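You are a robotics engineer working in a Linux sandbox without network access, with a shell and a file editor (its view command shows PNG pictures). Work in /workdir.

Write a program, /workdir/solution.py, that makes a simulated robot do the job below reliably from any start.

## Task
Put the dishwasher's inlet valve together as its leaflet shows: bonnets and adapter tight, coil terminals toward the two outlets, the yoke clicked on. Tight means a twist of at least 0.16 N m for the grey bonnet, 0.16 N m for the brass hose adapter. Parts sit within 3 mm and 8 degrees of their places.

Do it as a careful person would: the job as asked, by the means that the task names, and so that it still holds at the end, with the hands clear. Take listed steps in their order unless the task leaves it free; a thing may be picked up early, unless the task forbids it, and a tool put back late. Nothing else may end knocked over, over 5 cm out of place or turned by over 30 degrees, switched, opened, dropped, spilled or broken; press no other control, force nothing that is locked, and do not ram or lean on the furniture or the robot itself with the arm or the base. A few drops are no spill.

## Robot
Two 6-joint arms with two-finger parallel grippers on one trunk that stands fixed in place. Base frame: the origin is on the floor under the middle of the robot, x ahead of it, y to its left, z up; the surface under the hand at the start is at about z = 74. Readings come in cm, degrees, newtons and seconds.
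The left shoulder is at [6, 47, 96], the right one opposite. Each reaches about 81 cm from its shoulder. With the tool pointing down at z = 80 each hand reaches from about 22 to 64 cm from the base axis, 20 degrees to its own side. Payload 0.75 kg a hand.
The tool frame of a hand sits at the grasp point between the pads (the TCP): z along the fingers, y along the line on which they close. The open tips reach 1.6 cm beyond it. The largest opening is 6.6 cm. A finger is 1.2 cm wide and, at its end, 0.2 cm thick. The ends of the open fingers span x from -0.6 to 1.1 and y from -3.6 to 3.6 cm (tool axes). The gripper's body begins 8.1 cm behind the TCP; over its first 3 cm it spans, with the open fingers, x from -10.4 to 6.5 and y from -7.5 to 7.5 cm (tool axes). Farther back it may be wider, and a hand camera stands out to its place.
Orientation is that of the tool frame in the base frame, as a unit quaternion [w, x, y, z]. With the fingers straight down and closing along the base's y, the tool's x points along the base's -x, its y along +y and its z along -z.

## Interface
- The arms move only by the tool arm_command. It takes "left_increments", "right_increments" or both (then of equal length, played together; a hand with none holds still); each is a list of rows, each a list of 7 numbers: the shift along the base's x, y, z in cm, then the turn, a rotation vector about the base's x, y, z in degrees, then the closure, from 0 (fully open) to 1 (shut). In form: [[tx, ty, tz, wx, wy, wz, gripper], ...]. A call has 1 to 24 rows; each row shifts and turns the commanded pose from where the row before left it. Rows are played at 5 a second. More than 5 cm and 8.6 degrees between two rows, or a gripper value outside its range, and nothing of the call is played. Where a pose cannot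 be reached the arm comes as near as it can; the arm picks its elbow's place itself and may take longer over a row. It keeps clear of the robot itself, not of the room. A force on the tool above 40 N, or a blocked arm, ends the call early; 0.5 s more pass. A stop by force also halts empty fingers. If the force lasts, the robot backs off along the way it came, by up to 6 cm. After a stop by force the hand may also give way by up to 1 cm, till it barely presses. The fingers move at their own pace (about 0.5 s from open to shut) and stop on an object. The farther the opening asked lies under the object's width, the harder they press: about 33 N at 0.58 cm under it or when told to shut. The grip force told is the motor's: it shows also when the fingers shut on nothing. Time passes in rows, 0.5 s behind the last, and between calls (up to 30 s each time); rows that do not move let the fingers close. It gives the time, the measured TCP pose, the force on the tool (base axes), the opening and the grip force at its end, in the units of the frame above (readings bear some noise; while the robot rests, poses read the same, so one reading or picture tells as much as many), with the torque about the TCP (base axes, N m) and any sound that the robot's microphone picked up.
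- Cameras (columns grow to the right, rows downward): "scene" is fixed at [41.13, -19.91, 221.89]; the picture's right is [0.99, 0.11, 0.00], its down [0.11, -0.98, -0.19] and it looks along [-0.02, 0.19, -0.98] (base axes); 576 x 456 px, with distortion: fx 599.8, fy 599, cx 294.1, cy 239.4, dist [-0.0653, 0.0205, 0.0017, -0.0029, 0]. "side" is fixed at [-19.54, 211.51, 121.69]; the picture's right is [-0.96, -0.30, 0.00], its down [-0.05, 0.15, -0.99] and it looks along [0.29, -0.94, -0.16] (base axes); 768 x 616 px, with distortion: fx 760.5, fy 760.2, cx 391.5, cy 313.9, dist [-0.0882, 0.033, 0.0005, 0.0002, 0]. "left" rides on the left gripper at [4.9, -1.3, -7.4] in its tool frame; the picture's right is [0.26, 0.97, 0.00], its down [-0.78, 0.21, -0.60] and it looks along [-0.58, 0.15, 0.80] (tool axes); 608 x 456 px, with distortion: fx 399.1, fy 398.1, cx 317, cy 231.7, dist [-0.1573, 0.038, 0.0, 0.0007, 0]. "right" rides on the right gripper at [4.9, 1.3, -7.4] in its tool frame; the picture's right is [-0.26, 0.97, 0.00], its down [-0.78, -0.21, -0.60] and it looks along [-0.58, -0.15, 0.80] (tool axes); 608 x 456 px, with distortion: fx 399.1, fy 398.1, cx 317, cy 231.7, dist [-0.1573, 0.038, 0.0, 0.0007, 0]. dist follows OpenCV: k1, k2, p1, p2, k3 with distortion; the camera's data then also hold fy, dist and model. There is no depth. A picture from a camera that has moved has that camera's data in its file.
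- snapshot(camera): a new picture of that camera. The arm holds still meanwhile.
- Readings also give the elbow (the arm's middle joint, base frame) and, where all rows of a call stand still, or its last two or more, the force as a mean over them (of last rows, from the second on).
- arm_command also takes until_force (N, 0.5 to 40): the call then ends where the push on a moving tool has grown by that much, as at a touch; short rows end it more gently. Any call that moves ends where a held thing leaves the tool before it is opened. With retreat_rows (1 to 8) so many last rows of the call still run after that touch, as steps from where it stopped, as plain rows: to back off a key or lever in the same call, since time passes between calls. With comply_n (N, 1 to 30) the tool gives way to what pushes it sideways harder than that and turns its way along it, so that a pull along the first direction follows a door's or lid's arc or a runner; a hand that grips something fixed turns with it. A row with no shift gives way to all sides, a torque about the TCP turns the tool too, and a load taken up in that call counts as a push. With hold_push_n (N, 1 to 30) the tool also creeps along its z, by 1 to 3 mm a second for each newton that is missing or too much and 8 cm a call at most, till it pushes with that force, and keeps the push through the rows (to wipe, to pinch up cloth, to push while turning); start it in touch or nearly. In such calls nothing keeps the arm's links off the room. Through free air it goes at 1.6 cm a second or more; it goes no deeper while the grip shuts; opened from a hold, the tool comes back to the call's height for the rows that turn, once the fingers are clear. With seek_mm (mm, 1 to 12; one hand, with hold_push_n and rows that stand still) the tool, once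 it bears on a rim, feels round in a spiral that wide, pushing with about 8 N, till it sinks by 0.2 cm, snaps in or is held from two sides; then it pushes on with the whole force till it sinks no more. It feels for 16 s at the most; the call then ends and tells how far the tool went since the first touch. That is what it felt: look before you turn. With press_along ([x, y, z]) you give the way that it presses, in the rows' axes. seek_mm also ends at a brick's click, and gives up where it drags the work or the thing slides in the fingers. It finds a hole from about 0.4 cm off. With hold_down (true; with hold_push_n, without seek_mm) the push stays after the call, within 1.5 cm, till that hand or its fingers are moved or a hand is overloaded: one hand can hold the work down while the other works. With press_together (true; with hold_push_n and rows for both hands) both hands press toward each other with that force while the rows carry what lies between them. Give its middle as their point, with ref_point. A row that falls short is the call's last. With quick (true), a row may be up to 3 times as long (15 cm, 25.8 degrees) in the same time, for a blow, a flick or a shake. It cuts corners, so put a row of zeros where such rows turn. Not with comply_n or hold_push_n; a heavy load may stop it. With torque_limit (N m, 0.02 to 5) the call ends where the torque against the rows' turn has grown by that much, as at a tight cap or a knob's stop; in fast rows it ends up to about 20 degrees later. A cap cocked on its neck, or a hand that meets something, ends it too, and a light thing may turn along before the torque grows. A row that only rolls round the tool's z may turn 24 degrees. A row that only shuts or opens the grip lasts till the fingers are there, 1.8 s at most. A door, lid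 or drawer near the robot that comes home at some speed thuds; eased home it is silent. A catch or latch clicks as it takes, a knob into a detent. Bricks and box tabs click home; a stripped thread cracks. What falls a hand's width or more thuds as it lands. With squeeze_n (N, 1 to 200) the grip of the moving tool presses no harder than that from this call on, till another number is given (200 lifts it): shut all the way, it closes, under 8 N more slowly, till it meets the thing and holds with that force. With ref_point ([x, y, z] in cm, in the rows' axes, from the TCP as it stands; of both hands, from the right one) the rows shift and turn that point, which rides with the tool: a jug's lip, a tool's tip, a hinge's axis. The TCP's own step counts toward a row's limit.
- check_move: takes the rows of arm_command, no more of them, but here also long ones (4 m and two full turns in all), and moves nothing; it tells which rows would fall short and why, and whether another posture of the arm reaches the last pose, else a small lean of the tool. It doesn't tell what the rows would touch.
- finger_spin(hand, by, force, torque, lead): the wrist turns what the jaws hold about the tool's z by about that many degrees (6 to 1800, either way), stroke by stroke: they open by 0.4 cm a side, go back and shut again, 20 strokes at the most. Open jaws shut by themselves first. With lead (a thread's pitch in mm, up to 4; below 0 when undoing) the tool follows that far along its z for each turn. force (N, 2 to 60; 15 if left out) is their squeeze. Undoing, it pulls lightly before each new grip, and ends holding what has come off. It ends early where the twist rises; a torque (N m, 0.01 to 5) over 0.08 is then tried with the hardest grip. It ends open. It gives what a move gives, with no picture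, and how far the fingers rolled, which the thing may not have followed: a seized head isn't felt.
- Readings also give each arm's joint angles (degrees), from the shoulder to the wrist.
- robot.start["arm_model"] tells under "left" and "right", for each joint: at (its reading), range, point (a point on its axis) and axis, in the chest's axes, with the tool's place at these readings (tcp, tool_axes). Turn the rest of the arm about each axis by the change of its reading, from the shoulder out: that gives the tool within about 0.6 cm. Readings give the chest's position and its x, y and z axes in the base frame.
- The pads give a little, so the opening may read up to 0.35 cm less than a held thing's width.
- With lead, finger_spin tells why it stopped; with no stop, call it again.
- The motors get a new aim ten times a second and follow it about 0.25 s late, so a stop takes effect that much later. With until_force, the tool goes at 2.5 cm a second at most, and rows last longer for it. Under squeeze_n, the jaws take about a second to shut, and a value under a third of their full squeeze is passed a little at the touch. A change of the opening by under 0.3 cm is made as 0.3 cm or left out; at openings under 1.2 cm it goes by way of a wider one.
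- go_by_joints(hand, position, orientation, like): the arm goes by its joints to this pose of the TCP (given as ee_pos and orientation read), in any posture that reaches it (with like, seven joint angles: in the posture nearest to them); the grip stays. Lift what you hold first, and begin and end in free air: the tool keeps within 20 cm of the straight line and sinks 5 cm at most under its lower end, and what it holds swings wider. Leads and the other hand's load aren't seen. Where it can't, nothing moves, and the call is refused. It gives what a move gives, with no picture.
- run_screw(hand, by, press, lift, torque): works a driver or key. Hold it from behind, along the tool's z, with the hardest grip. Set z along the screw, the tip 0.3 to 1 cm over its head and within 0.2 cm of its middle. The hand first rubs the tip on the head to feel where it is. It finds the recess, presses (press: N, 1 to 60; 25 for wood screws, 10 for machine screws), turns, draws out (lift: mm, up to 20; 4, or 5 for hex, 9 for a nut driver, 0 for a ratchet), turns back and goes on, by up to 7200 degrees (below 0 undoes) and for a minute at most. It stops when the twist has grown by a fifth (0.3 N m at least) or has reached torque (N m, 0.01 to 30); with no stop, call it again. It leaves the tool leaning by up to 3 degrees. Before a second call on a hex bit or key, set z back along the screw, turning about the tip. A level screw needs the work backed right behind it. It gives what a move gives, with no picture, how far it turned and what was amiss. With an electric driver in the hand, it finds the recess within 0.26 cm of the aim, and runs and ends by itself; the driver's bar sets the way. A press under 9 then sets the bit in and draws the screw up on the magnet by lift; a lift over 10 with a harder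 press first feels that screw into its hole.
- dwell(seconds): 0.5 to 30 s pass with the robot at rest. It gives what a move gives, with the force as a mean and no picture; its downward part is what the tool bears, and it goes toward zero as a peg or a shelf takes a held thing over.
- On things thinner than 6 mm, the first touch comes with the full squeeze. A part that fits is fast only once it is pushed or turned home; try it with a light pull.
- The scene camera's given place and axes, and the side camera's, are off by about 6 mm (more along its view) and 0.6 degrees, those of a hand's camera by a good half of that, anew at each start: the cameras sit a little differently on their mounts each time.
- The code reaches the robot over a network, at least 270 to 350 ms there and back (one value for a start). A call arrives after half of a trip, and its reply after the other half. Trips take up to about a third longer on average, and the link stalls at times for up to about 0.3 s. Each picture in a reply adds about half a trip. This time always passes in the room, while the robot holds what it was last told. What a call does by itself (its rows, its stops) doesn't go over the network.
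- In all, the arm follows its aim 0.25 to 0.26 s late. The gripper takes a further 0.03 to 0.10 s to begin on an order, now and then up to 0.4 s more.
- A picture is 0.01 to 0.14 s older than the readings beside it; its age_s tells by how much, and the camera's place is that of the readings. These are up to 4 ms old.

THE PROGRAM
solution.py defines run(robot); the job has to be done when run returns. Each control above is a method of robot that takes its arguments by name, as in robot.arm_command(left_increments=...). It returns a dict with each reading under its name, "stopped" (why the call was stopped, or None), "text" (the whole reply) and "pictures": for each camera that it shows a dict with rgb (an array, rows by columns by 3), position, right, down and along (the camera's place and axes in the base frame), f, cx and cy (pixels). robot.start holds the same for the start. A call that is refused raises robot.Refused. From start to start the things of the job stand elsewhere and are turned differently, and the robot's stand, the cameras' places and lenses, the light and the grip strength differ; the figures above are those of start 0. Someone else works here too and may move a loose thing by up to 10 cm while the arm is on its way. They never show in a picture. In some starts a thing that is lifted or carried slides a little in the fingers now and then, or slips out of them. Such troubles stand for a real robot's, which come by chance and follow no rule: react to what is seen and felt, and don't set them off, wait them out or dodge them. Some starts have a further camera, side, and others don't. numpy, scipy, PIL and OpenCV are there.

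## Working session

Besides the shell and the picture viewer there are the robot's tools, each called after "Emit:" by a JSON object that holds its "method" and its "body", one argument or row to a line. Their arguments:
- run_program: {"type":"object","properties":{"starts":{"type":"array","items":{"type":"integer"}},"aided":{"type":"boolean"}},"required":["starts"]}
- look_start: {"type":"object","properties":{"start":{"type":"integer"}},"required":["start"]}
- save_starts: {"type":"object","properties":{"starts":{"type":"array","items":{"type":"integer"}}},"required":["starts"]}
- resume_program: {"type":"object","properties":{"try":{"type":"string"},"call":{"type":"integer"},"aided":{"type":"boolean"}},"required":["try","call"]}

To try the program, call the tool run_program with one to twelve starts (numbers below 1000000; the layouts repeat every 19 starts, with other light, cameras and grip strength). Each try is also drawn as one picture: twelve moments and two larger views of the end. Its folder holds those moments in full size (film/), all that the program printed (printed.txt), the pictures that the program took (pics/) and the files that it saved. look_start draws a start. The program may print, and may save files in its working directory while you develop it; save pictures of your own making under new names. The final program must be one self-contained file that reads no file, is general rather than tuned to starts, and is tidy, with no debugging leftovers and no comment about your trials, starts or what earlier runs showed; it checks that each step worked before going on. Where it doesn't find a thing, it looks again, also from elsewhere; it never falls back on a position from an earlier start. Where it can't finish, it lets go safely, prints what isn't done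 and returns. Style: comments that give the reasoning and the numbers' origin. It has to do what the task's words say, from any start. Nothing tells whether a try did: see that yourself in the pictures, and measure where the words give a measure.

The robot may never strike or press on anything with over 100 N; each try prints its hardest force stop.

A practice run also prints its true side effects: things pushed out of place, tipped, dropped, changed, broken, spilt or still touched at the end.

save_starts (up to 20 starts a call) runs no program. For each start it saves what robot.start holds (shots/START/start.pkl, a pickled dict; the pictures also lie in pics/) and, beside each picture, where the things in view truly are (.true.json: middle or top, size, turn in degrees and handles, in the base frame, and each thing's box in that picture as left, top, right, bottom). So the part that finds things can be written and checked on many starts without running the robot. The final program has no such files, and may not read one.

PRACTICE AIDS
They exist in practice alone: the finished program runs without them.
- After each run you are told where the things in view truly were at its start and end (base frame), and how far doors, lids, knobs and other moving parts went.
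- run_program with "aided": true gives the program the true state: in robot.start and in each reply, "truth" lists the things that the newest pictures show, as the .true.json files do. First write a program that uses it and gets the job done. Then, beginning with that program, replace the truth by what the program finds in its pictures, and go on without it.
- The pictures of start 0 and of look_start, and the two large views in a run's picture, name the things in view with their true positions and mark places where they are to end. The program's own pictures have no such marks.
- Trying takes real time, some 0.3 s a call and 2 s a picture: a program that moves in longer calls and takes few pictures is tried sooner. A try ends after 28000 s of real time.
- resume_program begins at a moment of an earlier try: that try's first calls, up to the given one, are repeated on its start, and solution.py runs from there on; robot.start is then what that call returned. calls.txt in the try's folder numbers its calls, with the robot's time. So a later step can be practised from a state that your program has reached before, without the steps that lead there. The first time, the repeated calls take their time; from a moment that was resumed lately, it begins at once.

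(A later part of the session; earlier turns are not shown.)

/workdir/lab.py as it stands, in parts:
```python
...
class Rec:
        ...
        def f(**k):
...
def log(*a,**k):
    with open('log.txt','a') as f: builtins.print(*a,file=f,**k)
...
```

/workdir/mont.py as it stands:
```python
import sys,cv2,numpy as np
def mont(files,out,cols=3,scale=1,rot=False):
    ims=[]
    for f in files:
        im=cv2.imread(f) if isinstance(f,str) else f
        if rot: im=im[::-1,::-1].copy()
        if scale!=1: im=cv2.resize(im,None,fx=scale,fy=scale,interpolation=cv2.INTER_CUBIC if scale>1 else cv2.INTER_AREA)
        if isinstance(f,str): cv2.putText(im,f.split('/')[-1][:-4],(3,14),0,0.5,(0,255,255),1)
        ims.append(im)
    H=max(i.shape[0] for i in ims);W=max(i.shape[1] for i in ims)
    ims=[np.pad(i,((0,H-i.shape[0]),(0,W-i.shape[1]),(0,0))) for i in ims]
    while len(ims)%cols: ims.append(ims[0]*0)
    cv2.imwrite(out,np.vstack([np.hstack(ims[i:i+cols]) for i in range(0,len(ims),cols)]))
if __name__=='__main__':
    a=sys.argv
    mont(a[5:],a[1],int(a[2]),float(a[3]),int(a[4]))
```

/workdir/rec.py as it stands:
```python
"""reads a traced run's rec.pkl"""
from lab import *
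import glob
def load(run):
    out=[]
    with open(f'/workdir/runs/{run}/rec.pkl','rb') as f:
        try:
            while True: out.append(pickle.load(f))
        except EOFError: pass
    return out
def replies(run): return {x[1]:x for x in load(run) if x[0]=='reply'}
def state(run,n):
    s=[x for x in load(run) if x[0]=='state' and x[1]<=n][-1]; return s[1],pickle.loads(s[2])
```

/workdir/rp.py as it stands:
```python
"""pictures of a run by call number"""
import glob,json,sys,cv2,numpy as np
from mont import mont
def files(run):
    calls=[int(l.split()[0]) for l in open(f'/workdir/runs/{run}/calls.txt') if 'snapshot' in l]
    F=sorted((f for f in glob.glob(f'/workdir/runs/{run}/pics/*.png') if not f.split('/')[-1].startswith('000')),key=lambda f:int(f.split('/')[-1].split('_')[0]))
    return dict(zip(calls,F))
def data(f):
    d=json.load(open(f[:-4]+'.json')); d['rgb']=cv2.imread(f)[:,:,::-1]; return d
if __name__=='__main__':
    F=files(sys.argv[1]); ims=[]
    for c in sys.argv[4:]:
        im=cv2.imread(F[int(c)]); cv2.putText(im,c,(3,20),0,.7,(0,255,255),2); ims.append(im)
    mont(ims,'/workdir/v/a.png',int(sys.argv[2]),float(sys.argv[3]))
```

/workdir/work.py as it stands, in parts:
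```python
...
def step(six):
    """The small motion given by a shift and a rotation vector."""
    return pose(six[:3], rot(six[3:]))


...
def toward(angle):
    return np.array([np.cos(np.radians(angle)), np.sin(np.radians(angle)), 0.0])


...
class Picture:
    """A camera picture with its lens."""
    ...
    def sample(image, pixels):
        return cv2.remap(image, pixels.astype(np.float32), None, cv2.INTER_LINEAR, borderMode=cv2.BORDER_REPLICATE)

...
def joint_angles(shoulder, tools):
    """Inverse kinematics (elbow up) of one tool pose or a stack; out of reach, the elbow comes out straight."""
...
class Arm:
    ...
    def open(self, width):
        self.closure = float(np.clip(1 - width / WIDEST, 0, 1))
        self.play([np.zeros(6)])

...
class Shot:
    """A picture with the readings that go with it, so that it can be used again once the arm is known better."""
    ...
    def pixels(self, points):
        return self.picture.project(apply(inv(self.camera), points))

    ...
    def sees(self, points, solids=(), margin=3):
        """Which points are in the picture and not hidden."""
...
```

```bash
cd /workdir && cat lt.py | head -60; cat src/f_arm.py
```

```text
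"""offline test of the search on the valve"""
from rec import *
import rp,time
def shot_of(bench,f):
    d=rp.data(f); name='left' if 'left' in f else 'right'; arm=bench.arms[name]; s=Shot.__new__(Shot); s.arm=arm; s.picture=Picture(d)
    s.joints=joint_angles(arm.shoulder,s.picture.given@inv(step(MOUNTS[name]))); s.width=6.6; return s
def draw(searches,kind,places):
    ims=[]
    for s in searches:
        im=s.picture.rgb[:,:,::-1].copy()
        for p,c in zip(places,((255,0,255),(0,255,0))):
            for u in s.picture.outline(kind.shape,inv(s.shot.camera)@p,s.others)[2]: cv2.circle(im,tuple(np.round(u).astype(int).tolist()),1,c,-1)
        ims.append(im)
    return ims
def case(run,n,calls,kind,pick=None,show=True):
    _,job=state(run,n); b=job.bench; F=rp.files(run); shots=[shot_of(b,F[c]) for c in calls]
    t=[t for t in b.things if t.kind is kind]; t=t[0] if pick is None else min(t,key=lambda t:norm(t.middle-pick)); t.lost=True
    for s in shots: b.check(s,b.body)
    t0=time.process_time(); S=[ValveSearch(b,s,t) for s in shots]; Gs=lodged_guesses(b,kind,S); t1=time.process_time()
    Gs=[settled(g,S) for g in Gs]
    for g in Gs if show else []:
        r=np.array([s.rate(g) for s in S]); print('  ',apply(inv(b.body.pose)@g,kind.middle),'tilt %.0f'%angle_between(g[:3,2],Z),r[:,0],r[:,1].round(),'gap %.2f'%b.gap(apply(g,kind.points),[t]))
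    best=likeliest(Gs,S); print(run,kind.name,best[0],'cpu %.1f %.1f'%(t1-t0,time.process_time()-t1))
    return draw(S,kind,[best[1]])
if __name__=='__main__':
    ims=case('039_start27',1050,(1055,1057),YOKE)+case('043_start23',462,(462,465,467),DIAPHRAGM,np.array([38.5,7.7,78]))
    rp.mont(ims,'v/a.png',3,.8)


SHOULDERS = {"left": (6.0, 47.0, 96.0), "right": (6.0, -47.0, 96.0)}
# The hand cameras as the robot reports them in the tool frame (shift, rotation vector).
MOUNTS = {"left": (4.87, -1.28, -7.38, -31.17, -23.98, 72.45), "right": (4.86, 1.28, -7.32, -25.69, -33.34, 100.85)}
WIDEST = 6.6
TIP = 1.69                           # the fingertips' z in the tool frame
PAD = np.array([0.33, 0, TIP - 0.4])  # where they hold a part
# Friction keeps each moving joint PLAY degrees behind its command, and gravity adds SAG.
PLAY, SAG = np.array([0.3, 0.9, 0.35, 0.12, 0.15, 0.2]), np.array([0, 0.7, 0.5, 0, -0.2, 0])
STROKE = 3.0  # well over the 1.8 cm within which friction holds the hand at its height


class Trouble(Exception):
    """A step didn't go as planned; the job looks around and plans anew."""


class NoWay(Trouble):
    """A hand can't get to a pose; nothing has moved."""


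def finger_section(side, width, depth):
    """A finger's cross-section (x0, x1, y0, y1, z) at a depth behind its tip; it tapers toward the tip."""
    return (-0.12 - 0.36 * depth, 0.86 + 0.2 * depth,
            side * (width / 2 + 0.012 + 0.1 * depth), side * (width / 2 + 0.23 + 0.425 * depth), TIP - depth)


@functools.lru_cache(maxsize=200)
def finger_shape(width):
    shape = Shape()
    for side in (-1, 1):
        near, far = finger_section(side, width, 0), finger_section(side, width, 9)
        shape.frustum(near, far)
        shape.line((0.05, near[2], TIP), (0.65, near[2], TIP), weight=4)
        for corner, depth in (((1, 3, 4), 2.2), ((0, 2, 4), 3.5)):
            shape.line(np.take(finger_section(side, width, 0.15), corner),
                       np.take(finger_section(side, width, depth), corner))
    return shape.done()


def box_points(low, high):
    grid = np.stack(np.meshgrid(*(np.linspace(a, b, int((b - a) / 1.7) + 2) for a, b in zip(low, high))), -1)
    grid = grid.reshape(-1, 3)
    return grid[np.sum((grid == low) | (grid == high), 1) + (grid[:, 2] == high[2]) > 1]


# The finger rail, the two camera mounts and the wrist, as the other hand's camera shows them, with 4 mm to spare.
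HAND_BOXES = (((-3.0, -7.9, -12.5), (3.0, 7.9, -7.7)), ((3.0, -2.9, -9.5), (6.9, 2.9, -6.7)),
              ((-10.8, -3.5, -15), (-3.0, 3.5, -9.9)), ((-3.5, -3.5, -23), (3.5, 3.5, -17)))
HAND_POINTS = np.concatenate([box_points(low, high) for low, high in HAND_BOXES])


@functools.lru_cache(maxsize=200)
def hand_points(width):
    """Points all over the hand, to keep it clear of things."""
    points = []
    for side in (-1, 1):
        for depth in (0, 0.4, 0.8, 1.3, 1.9, 2.6, 3.5, 4.6, 6, 7.5, 9):
            x0, x1, y0, y1, z = finger_section(side, width, depth)
            points += [(x, y, z) for x in np.linspace(x0, x1, 3 + (depth > 2)) for y in (y0, (y0 + y1) / 2, y1)]
    return np.r_[points, HAND_POINTS]


class Arm:
    """Moves one arm. All poses given to it are true ones; the filter's model turns them into readings."""

    def __init__(self, robot, name, belief):
        self.robot, self.name = robot, name
        self.shoulder = np.array(SHOULDERS[name])
        self.tool = Tool(belief, self.shoulder)
        self.camera = Link(belief, self.tool, step(MOUNTS[name]), (0.4, 0.4, 0.4, 0.4, 0.4, 0.4))
        self.read(robot.start)
        self.command = None  # the commanded pose as joint angles, if it is known
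        self.bias = -SAG     # command less reading, apart from the friction
        self.closure = 0.0
        self.held, self.held_width = None, 0.0
        self.sounds = ""  # what was heard during its moves

    @property
    def joints(self):
        return self.tool.joints

    @property
    def pose(self):
        return self.tool.pose

    def read(self, reply):
        w, x, y, z = reply[self.name + "_orientation"]
        tool = pose(reply[self.name + "_ee_pos"], Rotation.from_quat([x, y, z, w]).as_matrix())
        self.tool.joints = joint_angles(self.shoulder, tool)
        self.width = reply[self.name + "_gripper_width"]
        self.force = np.array(reply[self.name + "_force"])
        self.torque = np.array(reply[self.name + "_wrist_torque"])
        self.reply = reply

    def snapshot(self):
        picture = Picture(self.robot.snapshot(camera=self.name)["pictures"][self.name])
        # The camera's place is a later reading than the last move's, and the arm creeps in between.
        self.tool.joints = joint_angles(self.shoulder, picture.given @ inv(step(MOUNTS[self.name])))
        return picture

    def play(self, rows, **options):
        """Plays rows of shifts and turns. Returns why it was stopped, or None."""
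        rows = [[*map(float, row), self.closure] for row in rows]
        for first in range(0, len(rows), 24):
            self.read(self.robot.arm_command(**{self.name + "_increments": rows[first:first + 24]}, **options))
            self.sounds += "".join(line for line in self.reply["text"].splitlines() if line.startswith("heard"))
            stop = self.reply["stopped"] or ("out of reach" if "out of reach" in self.reply["text"] else None)
            if self.reply["stopped"]:
                self.command = self.joints.copy()
            if stop != self.reply["stopped"] or "hold_push_n" in options:
                self.command = None
            if self.held and self.closure == 1 and self.width < self.held_width - 0.45:
                part, self.held = self.held, None
                part.attach(None)
                part.lost = True
                raise Trouble(f"the {part.kind.name} slipped out of the fingers")
            if stop:
                return stop
        return None

    def send(self, commands):
        """Plays commanded joint angles, one row each, through free air or into a light touch."""
        tools = [joint_frames(self.shoulder, joints)[-1] for joints in [self.command, *commands]]
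        rows = []
        for a, b in zip(tools, tools[1:]):
            move = np.r_[b[:3, 3] - a[:3, 3], rotvec(b @ inv(a))]
            parts = int(max(norm(move[:3]) / 4.9, norm(move[3:]) / 8.5)) + 1
            rows += [move / parts] * parts
        self.command = commands[-1]
        if stop := self.play(rows):
            raise Trouble(f"the {self.name} arm was stopped ({stop})")

    def go_by_joints(self, joints):
        """A move that also makes the commanded pose known, which the rows only ever change."""
        tool = joint_frames(self.shoulder, joints)[-1]
        x, y, z, w = Rotation.from_matrix(tool[:3, :3]).as_quat().tolist()
        self.read(self.robot.go_by_joints(hand=self.name, position=tool[:3, 3].tolist(), orientation=[w, x, y, z]))
        self.command = joints

    def anchor(self):
        """Commands the arm to where it stands, if a push or a row that fell short has left the command unknown."""
        if self.command is None:
            self.bias, self.command = -SAG, self.joints.copy()
            with contextlib.suppress(self.robot.Refused):
                self.go_by_joints(self.joints + self.bias)

    def follow(self, path):
        """Follows a path of joint readings, leading each joint by its friction."""
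        self.anchor()
        lead, last, commands = self.command - self.joints, self.joints, []
        for joints in path:
            share = np.clip(np.abs(joints - last) / 0.1, 0, 1)
            lead = lead + share * (self.bias + PLAY * np.sign(joints - last) - lead)
            commands.append(joints + lead)
            last = joints
        moved = np.abs(path[-1] - [self.joints, *path][-min(4, len(path) + 1)]) > 0.4
        self.send(commands + commands[-1:] * 2)
        self.bias = self.bias + 0.5 * moved * (path[-1] - self.joints)

    def paced(self, corners, pace):
        """Rows along straight joint-space legs, at most `pace` cm or twice as many degrees apart, eased at the ends."""
        dense = np.array([corners[0], *(q for a, b in zip(corners, corners[1:]) for q in np.linspace(a, b, 13)[1:])])
        tools = [joint_frames(self.shoulder, joints)[-1] for joints in dense]
        moves = [six(inv(a) @ b) for a, b in zip(tools, tools[1:])]
        length = np.cumsum([0, *(max(norm(m[:3]), norm(m[3:]) / 2) + 1e-6 for m in moves)])
        count = int(length[-1] / pace) + 1
        strides = np.r_[0.4, np.ones(count), 0.5, 0.2] if count > 2 else np.ones(count)
        marks = np.cumsum(strides) / strides.sum() * length[-1]
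        return np.stack([np.interp(marks, length, column) for column in dense.T], 1)

    def slide(self, goal, pace=1.0):
        """Moves along a straight line."""
        start = self.pose
        move, spin = goal[:3, 3] - start[:3, 3], rotvec(goal @ inv(start))
        count = int(max(norm(move) / pace, norm(spin) / (5 * pace))) + 1
        tools = [pose(start[:3, 3] + s * move, rot(s * spin) @ start[:3, :3]) for s in np.arange(1, count + 1) / count]
        self.follow(np.clip(self.tool.joints_for(np.array(tools)), JOINT_LOW - 6, JOINT_HIGH + 3))

    def lift(self, height):
        self.slide(shift(z=height) @ self.pose, 0.8)

    def stroke(self, depth=0.0, change=0.0, sway=False):
        """Rises and comes straight down again, to `depth` under the commanded pose with a `change` of its joints.

        The waist has no part in a plumb stroke, so friction holds it; `sway` shakes it loose at the top.
        """
        self.anchor()
        end = joint_frames(self.shoulder, self.command + change)[-1]
        swing_by = [-1.1, -1.1, -0.5, 0.0, 0.2, 0.2] if sway else [0.0]
        heights = [STROKE] * len(swing_by) + [*np.arange(0.2 - depth, STROKE - 0.1, 0.4)[::-1], *[-depth] * 3]
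        commands = joint_angles(self.shoulder, np.array([shift(z=height) @ end for height in heights]))
        rise = np.linspace(self.command, commands[0], 4)[1:]
        commands[:len(swing_by), 0] += swing_by
        self.send([*rise, *commands])

    def bear_down(self, depth):
        """Goes on down by so much, or pushes with 1.2 N a millimetre on what it meets; then takes the push off."""
        end = joint_frames(self.shoulder, self.command)[-1]
        heights = depth * np.array([-0.4, -0.8, -1, -1, -1, -0.5, 0])
        self.send(list(joint_angles(self.shoulder, np.array([shift(z=height) @ end for height in heights]))))

    def miss(self, goal):
        """How far the lower end of what the hand holds, or else the TCP, is from where a pose would have it."""
        point = self.held.local[:3, 3] if self.held else np.zeros(3)
        return apply(goal, point) - apply(self.pose, point)

    def aim(self, goal, tolerance):
        """Rehearses a stroke until it ends on a pose.

        Friction makes single nudges jump by millimetres, but the same stroke ends within 0.5 mm each time.
        """
        for attempt in range(5):
            miss, askew = self.miss(goal), norm(rotvec(goal @ inv(self.pose)))
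            if attempt and norm(miss[:2]) < tolerance and abs(miss[2]) < 0.15 and askew < 1:
                return
            if norm(miss) > 2 * STROKE or askew > 15:
                raise Trouble(f"the {self.name} hand is too far off to take aim")
            # From afar the stroke first stops short; close by, part of the miss is chance and is left alone.
            target = shift(z=0.3 * (norm(miss) > 1)) @ (goal if askew > 0.7 else pose(miss) @ self.pose)
            change = (self.tool.joints_for(target) - self.joints) * (1.0 if norm(miss) > 0.25 else 0.6)
            aside = abs(np.radians(change[0])) * norm((goal[:3, 3] - self.shoulder)[:2])
            self.stroke(change=change, sway=aside > 0.7 * tolerance)
            if self.force[2] > 14:  # in free air, friction reads as 9 N at the most
                raise Trouble(f"the {self.name} hand met something as it took aim")

    def open(self, width):
        self.closure = float(np.clip(1 - width / WIDEST, 0, 1))
        self.play([np.zeros(6)])

    def shut(self, squeeze):
        self.closure = 1.0
        self.play([np.zeros(6)] * 2, squeeze_n=squeeze)
        self.held_width = self.width
```

```bash
cd /workdir && cat src/b_vision.py
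```

```text
# ----------------------------------------------------------------------------
# Edge models, and how they are matched to a picture
# ----------------------------------------------------------------------------
class Shape:
    """Sampled edges of a thing, with the solids that hide them."""

    SKIN = 0.03  # solids are shrunk by this much, so that they don't hide their own edges

    def __init__(self, spacing=0.25):
        self.spacing = spacing
        self.creases = []  # point, tangent, weight
        self.walls = []    # point on the axis, axis, radius, slope, weight
        self.tubes = []    # foot, axis, length, bore radius, outer radius
        self.blocks = []   # rows of (outward normal, offset)
        self.hulls = []    # points that span each solid

    def _count(self, length, least):
        return max(least, int(length / self.spacing + 0.5))

    def ring(self, radius, z, at=np.eye(4), weight=1.0):
        count = self._count(2 * np.pi * radius, 12)
        for a in np.arange(count) * 360 / count:
            out = toward(a)
            self.creases.append(np.r_[apply(at, radius * out + z * Z), at[:3, :3] @ np.cross(Z, out), weight])

    def line(self, a, b, at=np.eye(4), weight=1.0):
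        a, b = apply(at, [a, b])
        count = self._count(norm(b - a) / 1.5, 2)
        for s in (np.arange(count) + 0.5) / count:
            self.creases.append(np.r_[a + s * (b - a), unit(b - a), weight])

    def wall(self, r0, z0, r1, z1, at=np.eye(4), weight=1.0):
        """A cone or cylinder, of which the two outlines are seen."""
        count = self._count(z1 - z0, 2)
        for s in (np.arange(count) + 0.5) / count:
            self.walls.append(np.r_[apply(at, (z0 + s * (z1 - z0)) * Z), at[:3, 2],
                                    r0 + s * (r1 - r0), (r1 - r0) / (z1 - z0), weight])

    def tube(self, bore, radius, z0, z1, at=np.eye(4)):
        self.tubes.append(np.r_[apply(at, (z0 + self.SKIN) * Z), at[:3, 2], z1 - z0 - 2 * self.SKIN,
                                bore + self.SKIN if bore else 0.0, radius - self.SKIN])
        self.hulls.append(apply(at, [radius * toward(a) + z * Z for a in range(0, 360, 30) for z in (z0, z1)]))

    def lathe(self, profile, bore=0.0, at=np.eye(4)):
        """A turned solid from rows of (radius, z, weight of the rim there), with a bore right through."""
        for radius, z, weight in profile:
            if weight:
                self.ring(radius, z, at, weight)
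        for (r0, z0, _), (r1, z1, _) in zip(profile, profile[1:]):
            if z1 - z0 > 0.25 and r0 == r1:
                self.wall(r0, z0, r1, z1, at)
            if z1 - z0 > 2 * self.SKIN:
                self.tube(bore, min(r0, r1), z0, z1, at)

    def block(self, low, high):
        self.frustum(*((low[0], high[0], low[1], high[1], z) for z in (low[2], high[2])))

    def frustum(self, near, far):
        """A solid between two level rectangles, each given as (x0, x1, y0, y1, z)."""
        corners = np.array([[(r[i], r[j], r[4]) for i, j in ((0, 2), (1, 2), (1, 3), (0, 3))] for r in (near, far)])
        faces = [*corners[:, :3], *([corners[0, i - 1], corners[0, i], corners[1, i]] for i in range(4))]
        rows = []
        for a, b, c in faces:
            normal = unit(np.cross(b - a, c - a))
            normal *= np.sign(normal @ (a - corners.mean((0, 1))))
            rows.append(np.r_[normal, normal @ a - self.SKIN])
        self.blocks.append(np.array(rows))
        # Points all over it, since the corners of a large one may lie outside a picture.
        grid = np.linspace(corners[0], corners[1], 9)
        grid = np.linspace(grid[:, :2], grid[:, :1:-1], 9)
        self.hulls.append(np.linspace(grid[:, :, 0], grid[:, :, 1], 5).reshape(-1, 3))

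    def frame(self, low, high, z, at=np.eye(4), weight=1.0, corner=0.0):
        """The four sides of a level rectangle."""
        for y in (low[1], high[1]):
            self.line((low[0] + corner, y, z), (high[0] - corner, y, z), at, weight)
        for x in (low[0], high[0]):
            self.line((x, low[1] + corner, z), (x, high[1] - corner, z), at, weight)

    def box(self, low, high, weight=1.0, corner=0.0, foot=True):
        """A box; a rounded edge is drawn where its bulge lies, 0.3 radii inside the sharp one."""
        low, high = np.add(low, 0.3 * corner), np.subtract(high, 0.3 * corner)
        self.block(low, high)
        for z in (low[2], high[2])[0 if foot else 1:]:
            self.frame(low, high, z, weight=weight, corner=corner)
        for x in (low[0], high[0]):
            for y in (low[1], high[1]):
                self.line((x, y, low[2] + corner), (x, y, high[2] - corner), weight=weight)

    def done(self):
        self.creases = np.reshape(self.creases, (-1, 7))
        self.walls = np.reshape(self.walls, (-1, 9))
        self.tubes = np.reshape(self.tubes, (-1, 9))
        self.blocks = np.reshape(self.blocks, (-1, 6, 4))
        return self

    def edges(self, eye):
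        """Points, tangents and weights of all edges, for an eye given in the shape's frame."""
        centre, axis, (radius, slope, weight) = self.walls[:, :3], self.walls[:, 3:6], self.walls[:, 6:].T
        height = np.sum((eye - centre) * axis, 1)
        out = eye - centre - height[:, None] * axis
        distance = np.linalg.norm(out, axis=1) + 1e-9
        out /= distance[:, None]
        cos = (radius + slope * height) / distance
        sin = np.sqrt(np.clip(1 - cos ** 2, 0, 1))
        rows = [self.creases]
        for side in (-1, 1):
            spoke = cos[:, None] * out + side * sin[:, None] * np.cross(axis, out)
            rows.append(np.c_[centre + radius[:, None] * spoke, axis + slope[:, None] * spoke, weight * (sin > 0)])
        rows = np.concatenate(rows)
        return rows[:, :3], rows[:, 3:6], rows[:, 6]

    def distance(self, points):
        """How far each point is from the solids (below 0: within one)."""
        result = np.full(len(points), np.inf)
        if len(self.tubes):
            axis, (length, bore, radius) = self.tubes[:, 3:6], self.tubes[:, 6:].T
            out = points[:, None] - self.tubes[:, :3]
            z = np.sum(out * axis, 2)
            r = np.sqrt(np.maximum(np.sum(out * out, 2) - z * z, 0))
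            gaps = np.stack([np.maximum(r - radius, np.where(bore > 0, bore - r, -np.inf)),
                             np.maximum(-z, z - length)], -1)
            result = self._beyond(gaps)
        if len(self.blocks):
            gaps = np.einsum("pk,bfk->pbf", points, self.blocks[..., :3]) - self.blocks[..., 3]
            result = np.minimum(result, self._beyond(gaps))
        return result - self.SKIN

    @staticmethod
    def _beyond(gaps):
        return (np.linalg.norm(gaps.clip(min=0), axis=2) + gaps.max(2).clip(max=0)).min(1)

    def hides(self, eye, points):
        """Which of the points lie behind or within one of the solids."""
        rays = points - eye
        hidden = np.zeros(len(points), bool)
        if len(self.tubes):
            axis, (length, bore, radius) = self.tubes[:, 3:6], self.tubes[:, 6:].T
            start = eye - self.tubes[:, :3]
            z0, dz = np.sum(start * axis, 1), rays @ axis.T + 1e-9
            a = np.sum(rays ** 2, 1)[:, None] - dz ** 2 + 1e-9
            b = (rays @ start.T - z0 * dz) / a
            c = b * b - (np.sum(start ** 2, 1) - z0 ** 2) / a
            outer, inner = (np.sqrt(np.maximum(c + r ** 2 / a, 0)) for r in (radius, bore))
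            enter = np.maximum(np.maximum(np.minimum(-z0 / dz, (length - z0) / dz), -b - outer), 0)
            leave = np.minimum(np.minimum(np.maximum(-z0 / dz, (length - z0) / dz), outer - b), 1)
            hidden |= np.any((leave > enter + 1e-6) & ((enter < -b - inner) | (leave > inner - b)), 1)
        if len(self.blocks):
            normals = self.blocks[..., :3]
            speed = (rays @ normals.reshape(-1, 3).T).reshape(len(points), len(normals), 6) + 1e-9
            cut = (self.blocks[..., 3] - normals @ eye) / speed
            hidden |= np.any(np.where(speed > 0, cut, 1).min(2).clip(max=1)
                             > np.where(speed < 0, cut, 0).max(2).clip(min=0), 1)
        return hidden


def direction_bins(normals):
    """Which of a picture's eight edge maps each normal belongs to."""
    return np.round(np.arctan2(normals[..., 1], normals[..., 0]) * 8 / np.pi).astype(int) % 8


class Picture:
    """A camera picture with its lens."""

    def __init__(self, data):
        self.rgb = np.ascontiguousarray(data["rgb"])
        self.height, self.width = self.rgb.shape[:2]
        self.focal = np.array([data["f"], data.get("fy", data["f"])])
        self.centre = np.array([data["cx"], data["cy"]])
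        self.dist = np.array(data.get("dist", np.zeros(5)), float)
        self.given = pose(data["position"], Rotation.from_matrix(
            np.c_[data["right"], data["down"], data["along"]]).as_matrix())

    @functools.lru_cache(maxsize=5)  # many pictures are kept, but few are worked on at a time
    def gradients(self):
        """Gradients to the right and downward in three planes, as multiples of the picture's grain."""
        # Brightness and two colour differences; shadows leave no edge in the latter, so they count more.
        mix = np.array([[0.33, 0.34, 0.33], [0.8, -0.8, 0.0], [0.4, 0.4, -0.8]], np.float32)
        planes = cv2.GaussianBlur(cv2.transform(self.rgb.astype(np.float32), mix), (0, 0), 0.7)
        planes[..., 1:] = cv2.GaussianBlur(planes[..., 1:], (0, 0), 0.7)
        du, dv = (cv2.Scharr(planes, -1, k, 1 - k, scale=1 / 32) for k in (1, 0))
        # Most of a picture is plain, so the median gradient measures the grain.
        grain = float(np.median(np.linalg.norm(du[::3, ::3], axis=2))) + 0.15
        return du / grain, dv / grain

    def project(self, points):
        """Pixels of points given in the camera's frame."""
        points = np.asarray(points, float)
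        xy = np.clip(points[..., :2] / np.maximum(points[..., 2:], 0.1), -1.5, 1.5)
        x, y = xy[..., 0], xy[..., 1]
        k1, k2, p1, p2, k3 = self.dist
        r2 = x * x + y * y
        scale = 1 + r2 * (k1 + r2 * (k2 + r2 * k3))
        return self.centre + self.focal * np.stack([x * scale + 2 * p1 * x * y + p2 * (r2 + 2 * x * x),
                                                    y * scale + 2 * p2 * x * y + p1 * (r2 + 2 * y * y)], -1)

    def rays(self, pixels):
        pixels = np.asarray(pixels, float)
        rays = np.concatenate([(pixels - self.centre) / self.focal, np.ones(pixels.shape[:-1] + (1,))], -1)
        for _ in range(10):
            rays[..., :2] += (pixels - self.project(rays)) / self.focal
        return rays

    def inside(self, pixels, margin=3):
        return np.all((pixels > margin) & (pixels < (self.width - 1 - margin, self.height - 1 - margin)), -1)

    @staticmethod
    def sample(image, pixels):
        return cv2.remap(image, pixels.astype(np.float32), None, cv2.INTER_LINEAR, borderMode=cv2.BORDER_REPLICATE)

    def strength(self, pixels, normals):
        """How strong an edge with the given normal is at each pixel (one row of pixels to a normal)."""
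        along = normals[:, None, ::-1] * (1, -1)
        du, dv = (sum(self.sample(g, pixels + k * along) for k in (-1.2, 0, 1.2)) / 3 for g in self.gradients())
        nu, nv = normals[:, None, :1], normals[:, None, 1:]
        across, askew = np.sum((du * nu + dv * nv) ** 2, 2), np.sum((du * nv - dv * nu) ** 2, 2)
        return np.sqrt(np.maximum(across - 2 * askew, 0))

    def nearest_edges(self, pixels, normals, reach):
        """For each pixel the offset along its normal to the likeliest edge, and that edge's quality (0 to 1)."""
        pitch = 0.5 if reach < 5 else 1.0
        offsets = np.arange(-reach - pitch, reach + 1.5 * pitch, pitch)
        s = self.strength(pixels[:, None] + offsets[:, None] * normals[:, None], normals)
        before, here, after = s[:, :-2], s[:, 1:-1], s[:, 2:]
        merit = ((here > before) & (here >= after)) * np.sqrt(np.clip(here - 2, 0, 30))
        merit *= np.exp(-(offsets[1:-1] / reach) ** 2)
        rows, best = np.arange(len(s)), merit.argmax(1)
        before, here, after = before[rows, best], here[rows, best], after[rows, best]
        fine = (after - before) / np.maximum(4 * here - 2 * before - 2 * after, 1e-6)
        return offsets[best + 1] + pitch * fine.clip(-1, 1), (merit[rows, best] > 0) * np.clip((here - 2) / 4, 0, 1)

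    @functools.lru_cache(maxsize=8)
    def edge_maps(self):
        """For each of eight normal directions, how near to a clear edge of that direction each pixel is (0 to 255)."""
        du, dv = self.gradients()
        uu, uv, vv = (np.sum(a * b, 2) for a, b in ((du, du), (du, dv), (dv, dv)))
        maps = []
        for angle in np.arange(8) * 22.5:
            c, s, _ = toward(angle)
            across = np.float32(c * c) * uu + np.float32(2 * c * s) * uv + np.float32(s * s) * vv
            level = np.sqrt(np.maximum(across - 5 * (uu + vv - across), 0))
            level = cv2.dilate(np.clip(level / 4 - 0.5, 0, 1), np.ones((3, 3)))
            maps.append((255 * cv2.GaussianBlur(level, (0, 0), 1.0)).astype(np.uint8))
        return np.array(maps)

    def any_edge(self):
        return self.edge_maps().max(0)

    def best_shifts(self, pixels, normals, weights, reach, stride=1):
        """The mean match of an outline for each shift of up to `reach` strides (rows, columns).

        With longer strides, the edges are thickened to suit.
        """
        pixels, span = np.round(pixels).astype(int), 2 * reach * stride + 1
        low, size = pixels.min(0), np.ptp(pixels, axis=0) + span
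        crop = np.c_[np.eye(2), reach * stride - low]
        maps = [cv2.dilate(cv2.warpAffine(m, crop, tuple(size), flags=cv2.INTER_NEAREST), np.ones((2 * stride - 1,) * 2))
                for m in self.edge_maps()]
        total = np.zeros((2 * reach + 1,) * 2, np.float32)
        for (u, v), k, weight in zip(pixels - low, direction_bins(normals), weights):
            total += np.float32(weight) * maps[k][v:v + span:stride, u:u + span:stride]
        return total / (255 * weights.sum())

    def painted(self, colour):
        """Which pixels have a colour, given as ranges of hue, saturation and brightness (that of the table is 1)."""
        hsv = cv2.cvtColor(cv2.blur(self.rgb, (3, 3)).astype(np.float32), cv2.COLOR_RGB2HSV)
        hsv[..., 0] = (hsv[..., 0] + 30) % 360 - 30
        hsv[..., 2] /= np.median(hsv[:self.height // 2:4, ::4, 2])
        return cv2.inRange(hsv, *np.transpose(colour).astype(float)) > 0

    def outline(self, shape, place, others=()):
        """The visible edge points of a shape at `place` in the camera's frame.

        `others` lists (shape, place) of what may stand in front. Returns the points' indices, the points
        in the shape's frame, their pixels, their normals in the picture and their weights.
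        """
        eye = inv(place)[:3, 3]
        points, tangents, weights = shape.edges(eye)
        seen = apply(place, points)
        pixels = self.project(seen)
        keep = np.flatnonzero(self.inside(pixels) & (seen[:, 2] > 1) & (weights > 0))
        for other, other_place in [(shape, place), *others]:
            if len(keep):
                back = inv(other_place)
                keep = keep[~other.hides(back[:3, 3], apply(back, seen[keep]))]
        along = self.project(seen[keep] + 0.01 * tangents[keep] @ place[:3, :3].T) - pixels[keep]
        normals = along[:, ::-1] * (1, -1) / (np.linalg.norm(along, axis=1, keepdims=True) + 1e-9)
        return keep, points[keep], pixels[keep], normals, weights[keep]

    def slopes(self, place, points, normals):
        """Pixels moved along the normals for each cm and degree that the shape moves in its own frame."""
        seen = apply(place, points)
        base = self.project(seen)
        by_shift = np.stack([np.sum((self.project(seen + 0.01 * axis) - base) * normals, 1) * 100
                             for axis in place[:3, :3].T], 1)
        return np.c_[by_shift, np.radians(np.cross(points, by_shift))]


def robust(residuals, scale):
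    """Tukey's weights."""
    return np.clip(1 - (residuals / scale) ** 2, 0, 1) ** 2


def rough_match(picture, shape, place, cov, others):
    """The likeliest change of a place that is too vague for the nearest edges to be the right ones.

    The outline is slid about as a whole, for a few values of what else changes it most (as a rule its turn).
    """
    _, points, _, normals, _ = picture.outline(shape, place, others)
    middle = np.tile(points.mean(0), (2, 1))
    gain, slopes = picture.slopes(place, middle, np.eye(2)), picture.slopes(place, points, normals)
    scatter = gain @ cov @ gain.T + np.eye(2)
    by_shift = cov @ gain.T @ inv(scatter)
    remaining = cov - by_shift @ gain @ cov
    root = np.linalg.cholesky(remaining + 1e-8 * np.eye(6))
    _, sizes, modes = np.linalg.svd(slopes @ root, full_matrices=False)
    mode, count = root @ modes[0], min(int(1.2 * sizes[0] / np.sqrt(len(points))), 20)
    reach = int(min(3 * np.sqrt(scatter.diagonal().max()) + 2, 90))
    shifts = np.stack(np.meshgrid(*[np.arange(-reach, reach + 1)] * 2), -1)
    unlikely = np.sum(shifts @ inv(scatter) * shifts, 2)
    best = (-np.inf, np.zeros(6), np.zeros(2))
    for sigmas in np.arange(-count, count + 1) * 2.5 / (count + 0.5):
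        _, _, pixels, normals, weights = picture.outline(shape, place @ step(sigmas * mode), others)
        if len(pixels) < 8:
            continue
        merit = picture.best_shifts(pixels, normals, weights, reach) - 0.006 * (unlikely + sigmas ** 2)
        if merit.max() > best[0]:
            best = (merit.max(), sigmas * mode, shifts.reshape(-1, 2)[merit.argmax()])
    _, change, moved = best
    aim = picture.project(apply(place @ step(change), middle[0])) + moved
    for _ in range(3):
        change = change + by_shift @ (aim - picture.project(apply(place @ step(change), middle[0])))
    return change


def reading_noise(place):
    """Covariance that the unsteadiness of a camera's read pose (0.15 mm, 0.04 degrees) gives to a place seen."""
    carry = adjoint(inv(place))
    return carry @ np.diag(np.square([0.015] * 3 + [0.04] * 3)) @ carry.T


# place: in the camera's frame. support: the share of the visible outline that lies on edges.
# in_view: the visible share of the outline. points: how many of its points that is.
Match = collections.namedtuple("Match", "place information support in_view points")


def match(picture, shape, place, cov, others=()):
    """Fits a shape to a picture, from a first guess of its place in the camera's frame with covariance `cov`."""
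    eye = inv(place)[:3, 3]
    points, _, weights = shape.edges(eye)
    free = min(weights[~shape.hides(eye, points)].sum(), 150)  # of a large thing, a part is as good as all
    _, points, pixels, normals, weights = picture.outline(shape, place, others)
    if len(points) < 8:
        return Match(place, np.zeros((6, 6)), 0.0, 0.0, 0.0)
    slopes = picture.slopes(place, points, normals)
    doubt = np.sqrt(np.sum(slopes @ cov * slopes, 1))
    change = rough_match(picture, shape, place, cov, others) if doubt.max() > 2 else np.zeros(6)
    for reach in [r for r in (8, 6, 4.5, 3.5) if r < doubt.max()] + [2.5, 2, 2]:
        here = place @ step(change)
        _, points, pixels, normals, weights = picture.outline(shape, here, others)
        if len(points) < 8:
            return Match(place, np.zeros((6, 6)), 0.0, 0.0, 0.0)
        offsets, quality = picture.nearest_edges(pixels, normals, reach)
        slopes = picture.slopes(here, points, normals)
        wanted = offsets + slopes @ change
        for scale in (1.5, 1.0, 0.7, 0.6):
            # An edge is good to a third of the reach, or 0.7 pixels in the last rounds.
            trust = weights * quality * robust(wanted - slopes @ change, scale * reach) / (reach / 3) ** 2
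            information = slopes.T @ (slopes * trust[:, None])
            change = cov @ np.linalg.solve(np.eye(6) + information @ cov, slopes.T @ (trust * wanted))
    support = np.sum(weights * quality * robust(wanted - slopes @ change, 2.0)) / weights.sum()
    # Errors of the model and of shading are shared by neighbouring points: count them as 20 at the most.
    information *= min(1.0, 20 / max(support * weights.sum(), 1))
    information = np.linalg.solve(np.eye(6) + information @ reading_noise(place), information)
    return Match(place @ step(change), information, support, weights.sum() / max(free, 1e-6), weights.sum())
```

```bash
cd /workdir && cat >> rec.py <<'E'
import rp
def shot_of(bench,f):
    d=rp.data(f); name='left' if 'left' in f.split('/')[-1] else 'right'; arm=bench.arms[name]; s=Shot.__new__(Shot); s.arm=arm; s.picture=Picture(d)
    s.joints=joint_angles(arm.shoulder,s.picture.given@inv(step(MOUNTS[name]))); s.width=6.6; return s
def survey_of(run):
    """the first job state and the survey's pictures up to the calibration"""
    L=load(run); job=pickle.loads(next(x for x in L if x[0]=='state')[2])
    n=int(next(l for l in open(f'/workdir/runs/{run}/log.txt') if 'calibrated' in l).split('[')[1].split(']')[0])
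    F=rp.files(run); return job,[shot_of(job.bench,F[c]) for c in F if c<=n]
E
cat > t.py <<'E'
from rec import *
ims=[]
for run in [f'044_start{s}' for s in range(32,44)]+[f'043_start{s}' for s in (14,19,21,23,24,25,26,27,28,29,30,31)]:
    job,shots=survey_of(run)
    steps, counts = np.zeros((2, *PLAN.shape[:2]), np.float32)
    for shot in shots:
        seen = shot.sees(PLAN)
        level = np.log(shot.picture.sample(cv2.blur(shot.picture.rgb, (3, 3)).min(2), shot.pixels(PLAN)) + 5.0)
        both = seen[4:] & seen[:-4]
        steps[2:-2] += both * np.clip((level[4:] - level[:-4]) / 0.3, -1, 1)
        counts[2:-2] += both
    steps /= np.maximum(counts, 1)
    S=[]
    for yaw in np.arange(-30, 30.1, 1.0):
        along = np.arange(-LEAFLET_WIDTH / 2, LEAFLET_WIDTH / 2, CELL)[:, None] * toward(yaw + 90)[:2] / CELL
        line = np.zeros((len(along) + 1,) * 2, np.float32)
        line[tuple(np.round(along + len(along) // 2).astype(int).T)] = 1 / len(along)
        S.append(cv2.filter2D(steps, -1, line, borderType=cv2.BORDER_CONSTANT))
    S=np.max(S,0); far=S*(PLAN[...,0]>52); b=PLAN.reshape(-1,3)[far.argmax()]
    other=far*((np.abs(PLAN[...,0]-b[0])>6)|(np.abs(PLAN[...,1]-b[1])>25))
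    print(run,'%.2f'%far.max(),b,'near %.2f'%(S*(PLAN[...,0]<52)).max(),'other %.2f'%other.max(),PLAN.reshape(-1,3)[other.argmax()])
    ims.append(cv2.cvtColor(np.uint8(127+127*steps)[::-1,::-1],cv2.COLOR_GRAY2BGR))
rp.mont(ims[:12],'v/a.png',4,1)
E
rm -f v/a.png; python3 t.py
```

```text
044_start32 0.90 [65.5  -0.75 74.  ] near 0.56 other 0.39 [ 69.25 -26.    74.  ]
044_start33 0.81 [72.75  5.75 74.  ] near 0.58 other 0.58 [ 75.75 -19.75  74.  ]
044_start34 0.89 [67.5 -2.5 74. ] near 0.67 other 0.41 [ 65.75 -27.75  74.  ]
044_start35 0.84 [63.75  4.5  74.  ] near 0.85 other 0.45 [ 60.   -20.75  74.  ]
044_start36 0.79 [66.5 -0.5 74. ] near 0.69 other 0.36 [ 63.5  -25.75  74.  ]
044_start37 0.92 [66.75 15.5  74.  ] near 0.55 other 0.52 [63.5  -9.75 74.  ]
044_start38 0.95 [62.  11.5 74. ] near 0.78 other 0.50 [ 58.25 -13.75  74.  ]
044_start39 0.97 [63.25 -1.25 74.  ] near 0.53 other 0.41 [61. 24. 74.]
044_start40 0.88 [68.   14.25 74.  ] near 0.54 other 0.47 [ 72.5 -38.   74. ]
044_start41 0.92 [69.5  -4.25 74.  ] near 0.48 other 0.44 [ 70.25 -29.5   74.  ]
044_start42 0.95 [68.    7.75 74.  ] near 0.58 other 0.39 [64. 33. 74.]
044_start43 0.97 [60.5  5.5 74. ] near 0.62 other 0.47 [ 58.   -19.75  74.  ]
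043_start14 0.87 [72.75  4.75 74.  ] near 0.59 other 0.62 [ 75.75 -20.5   74.  ]
043_start19 0.95 [62.5 11.5 74. ] near 0.76 other 0.46 [ 58.75 -13.75  74.  ]
043_start21 0.95 [67.75 15.25 74.  ] near 0.89 other 0.48 [ 71.75 -38.    74.  ]
043_start23 0.93 [68.25  8.25 74.  ] near 0.70 other 0.40 [ 70.75 -17.    74.  ]
043_start24 0.96 [60.75  6.   74.  ] near 0.60 other 0.48 [ 57.75 -19.25  74.  ]
043_start25 0.95 [67.5  19.25 74.  ] near 0.54 other 0.46 [63.75 -6.   74.  ]
043_start26 0.85 [67.5  12.25 74.  ] near 0.76 other 0.54 [ 69.25 -15.    74.  ]
043_start27 0.96 [66.5   8.75 74.  ] near 0.66 other 0.47 [ 69.   -17.25  74.  ]
043_start28 0.87 [73.25 13.   74.  ] near 0.70 other 0.49 [ 68.75 -12.25  74.  ]
043_start29 0.94 [65.75 18.   74.  ] near 0.51 other 0.48 [63.25 -7.25 74.  ]
043_start30 0.93 [65.25  9.75 74.  ] near 0.59 other 0.58 [ 62.25 -16.25  74.  ]
043_start31 0.84 [69.75  4.5  74.  ] near 0.52 other 0.39 [ 68.75 -20.75  74.  ]
```

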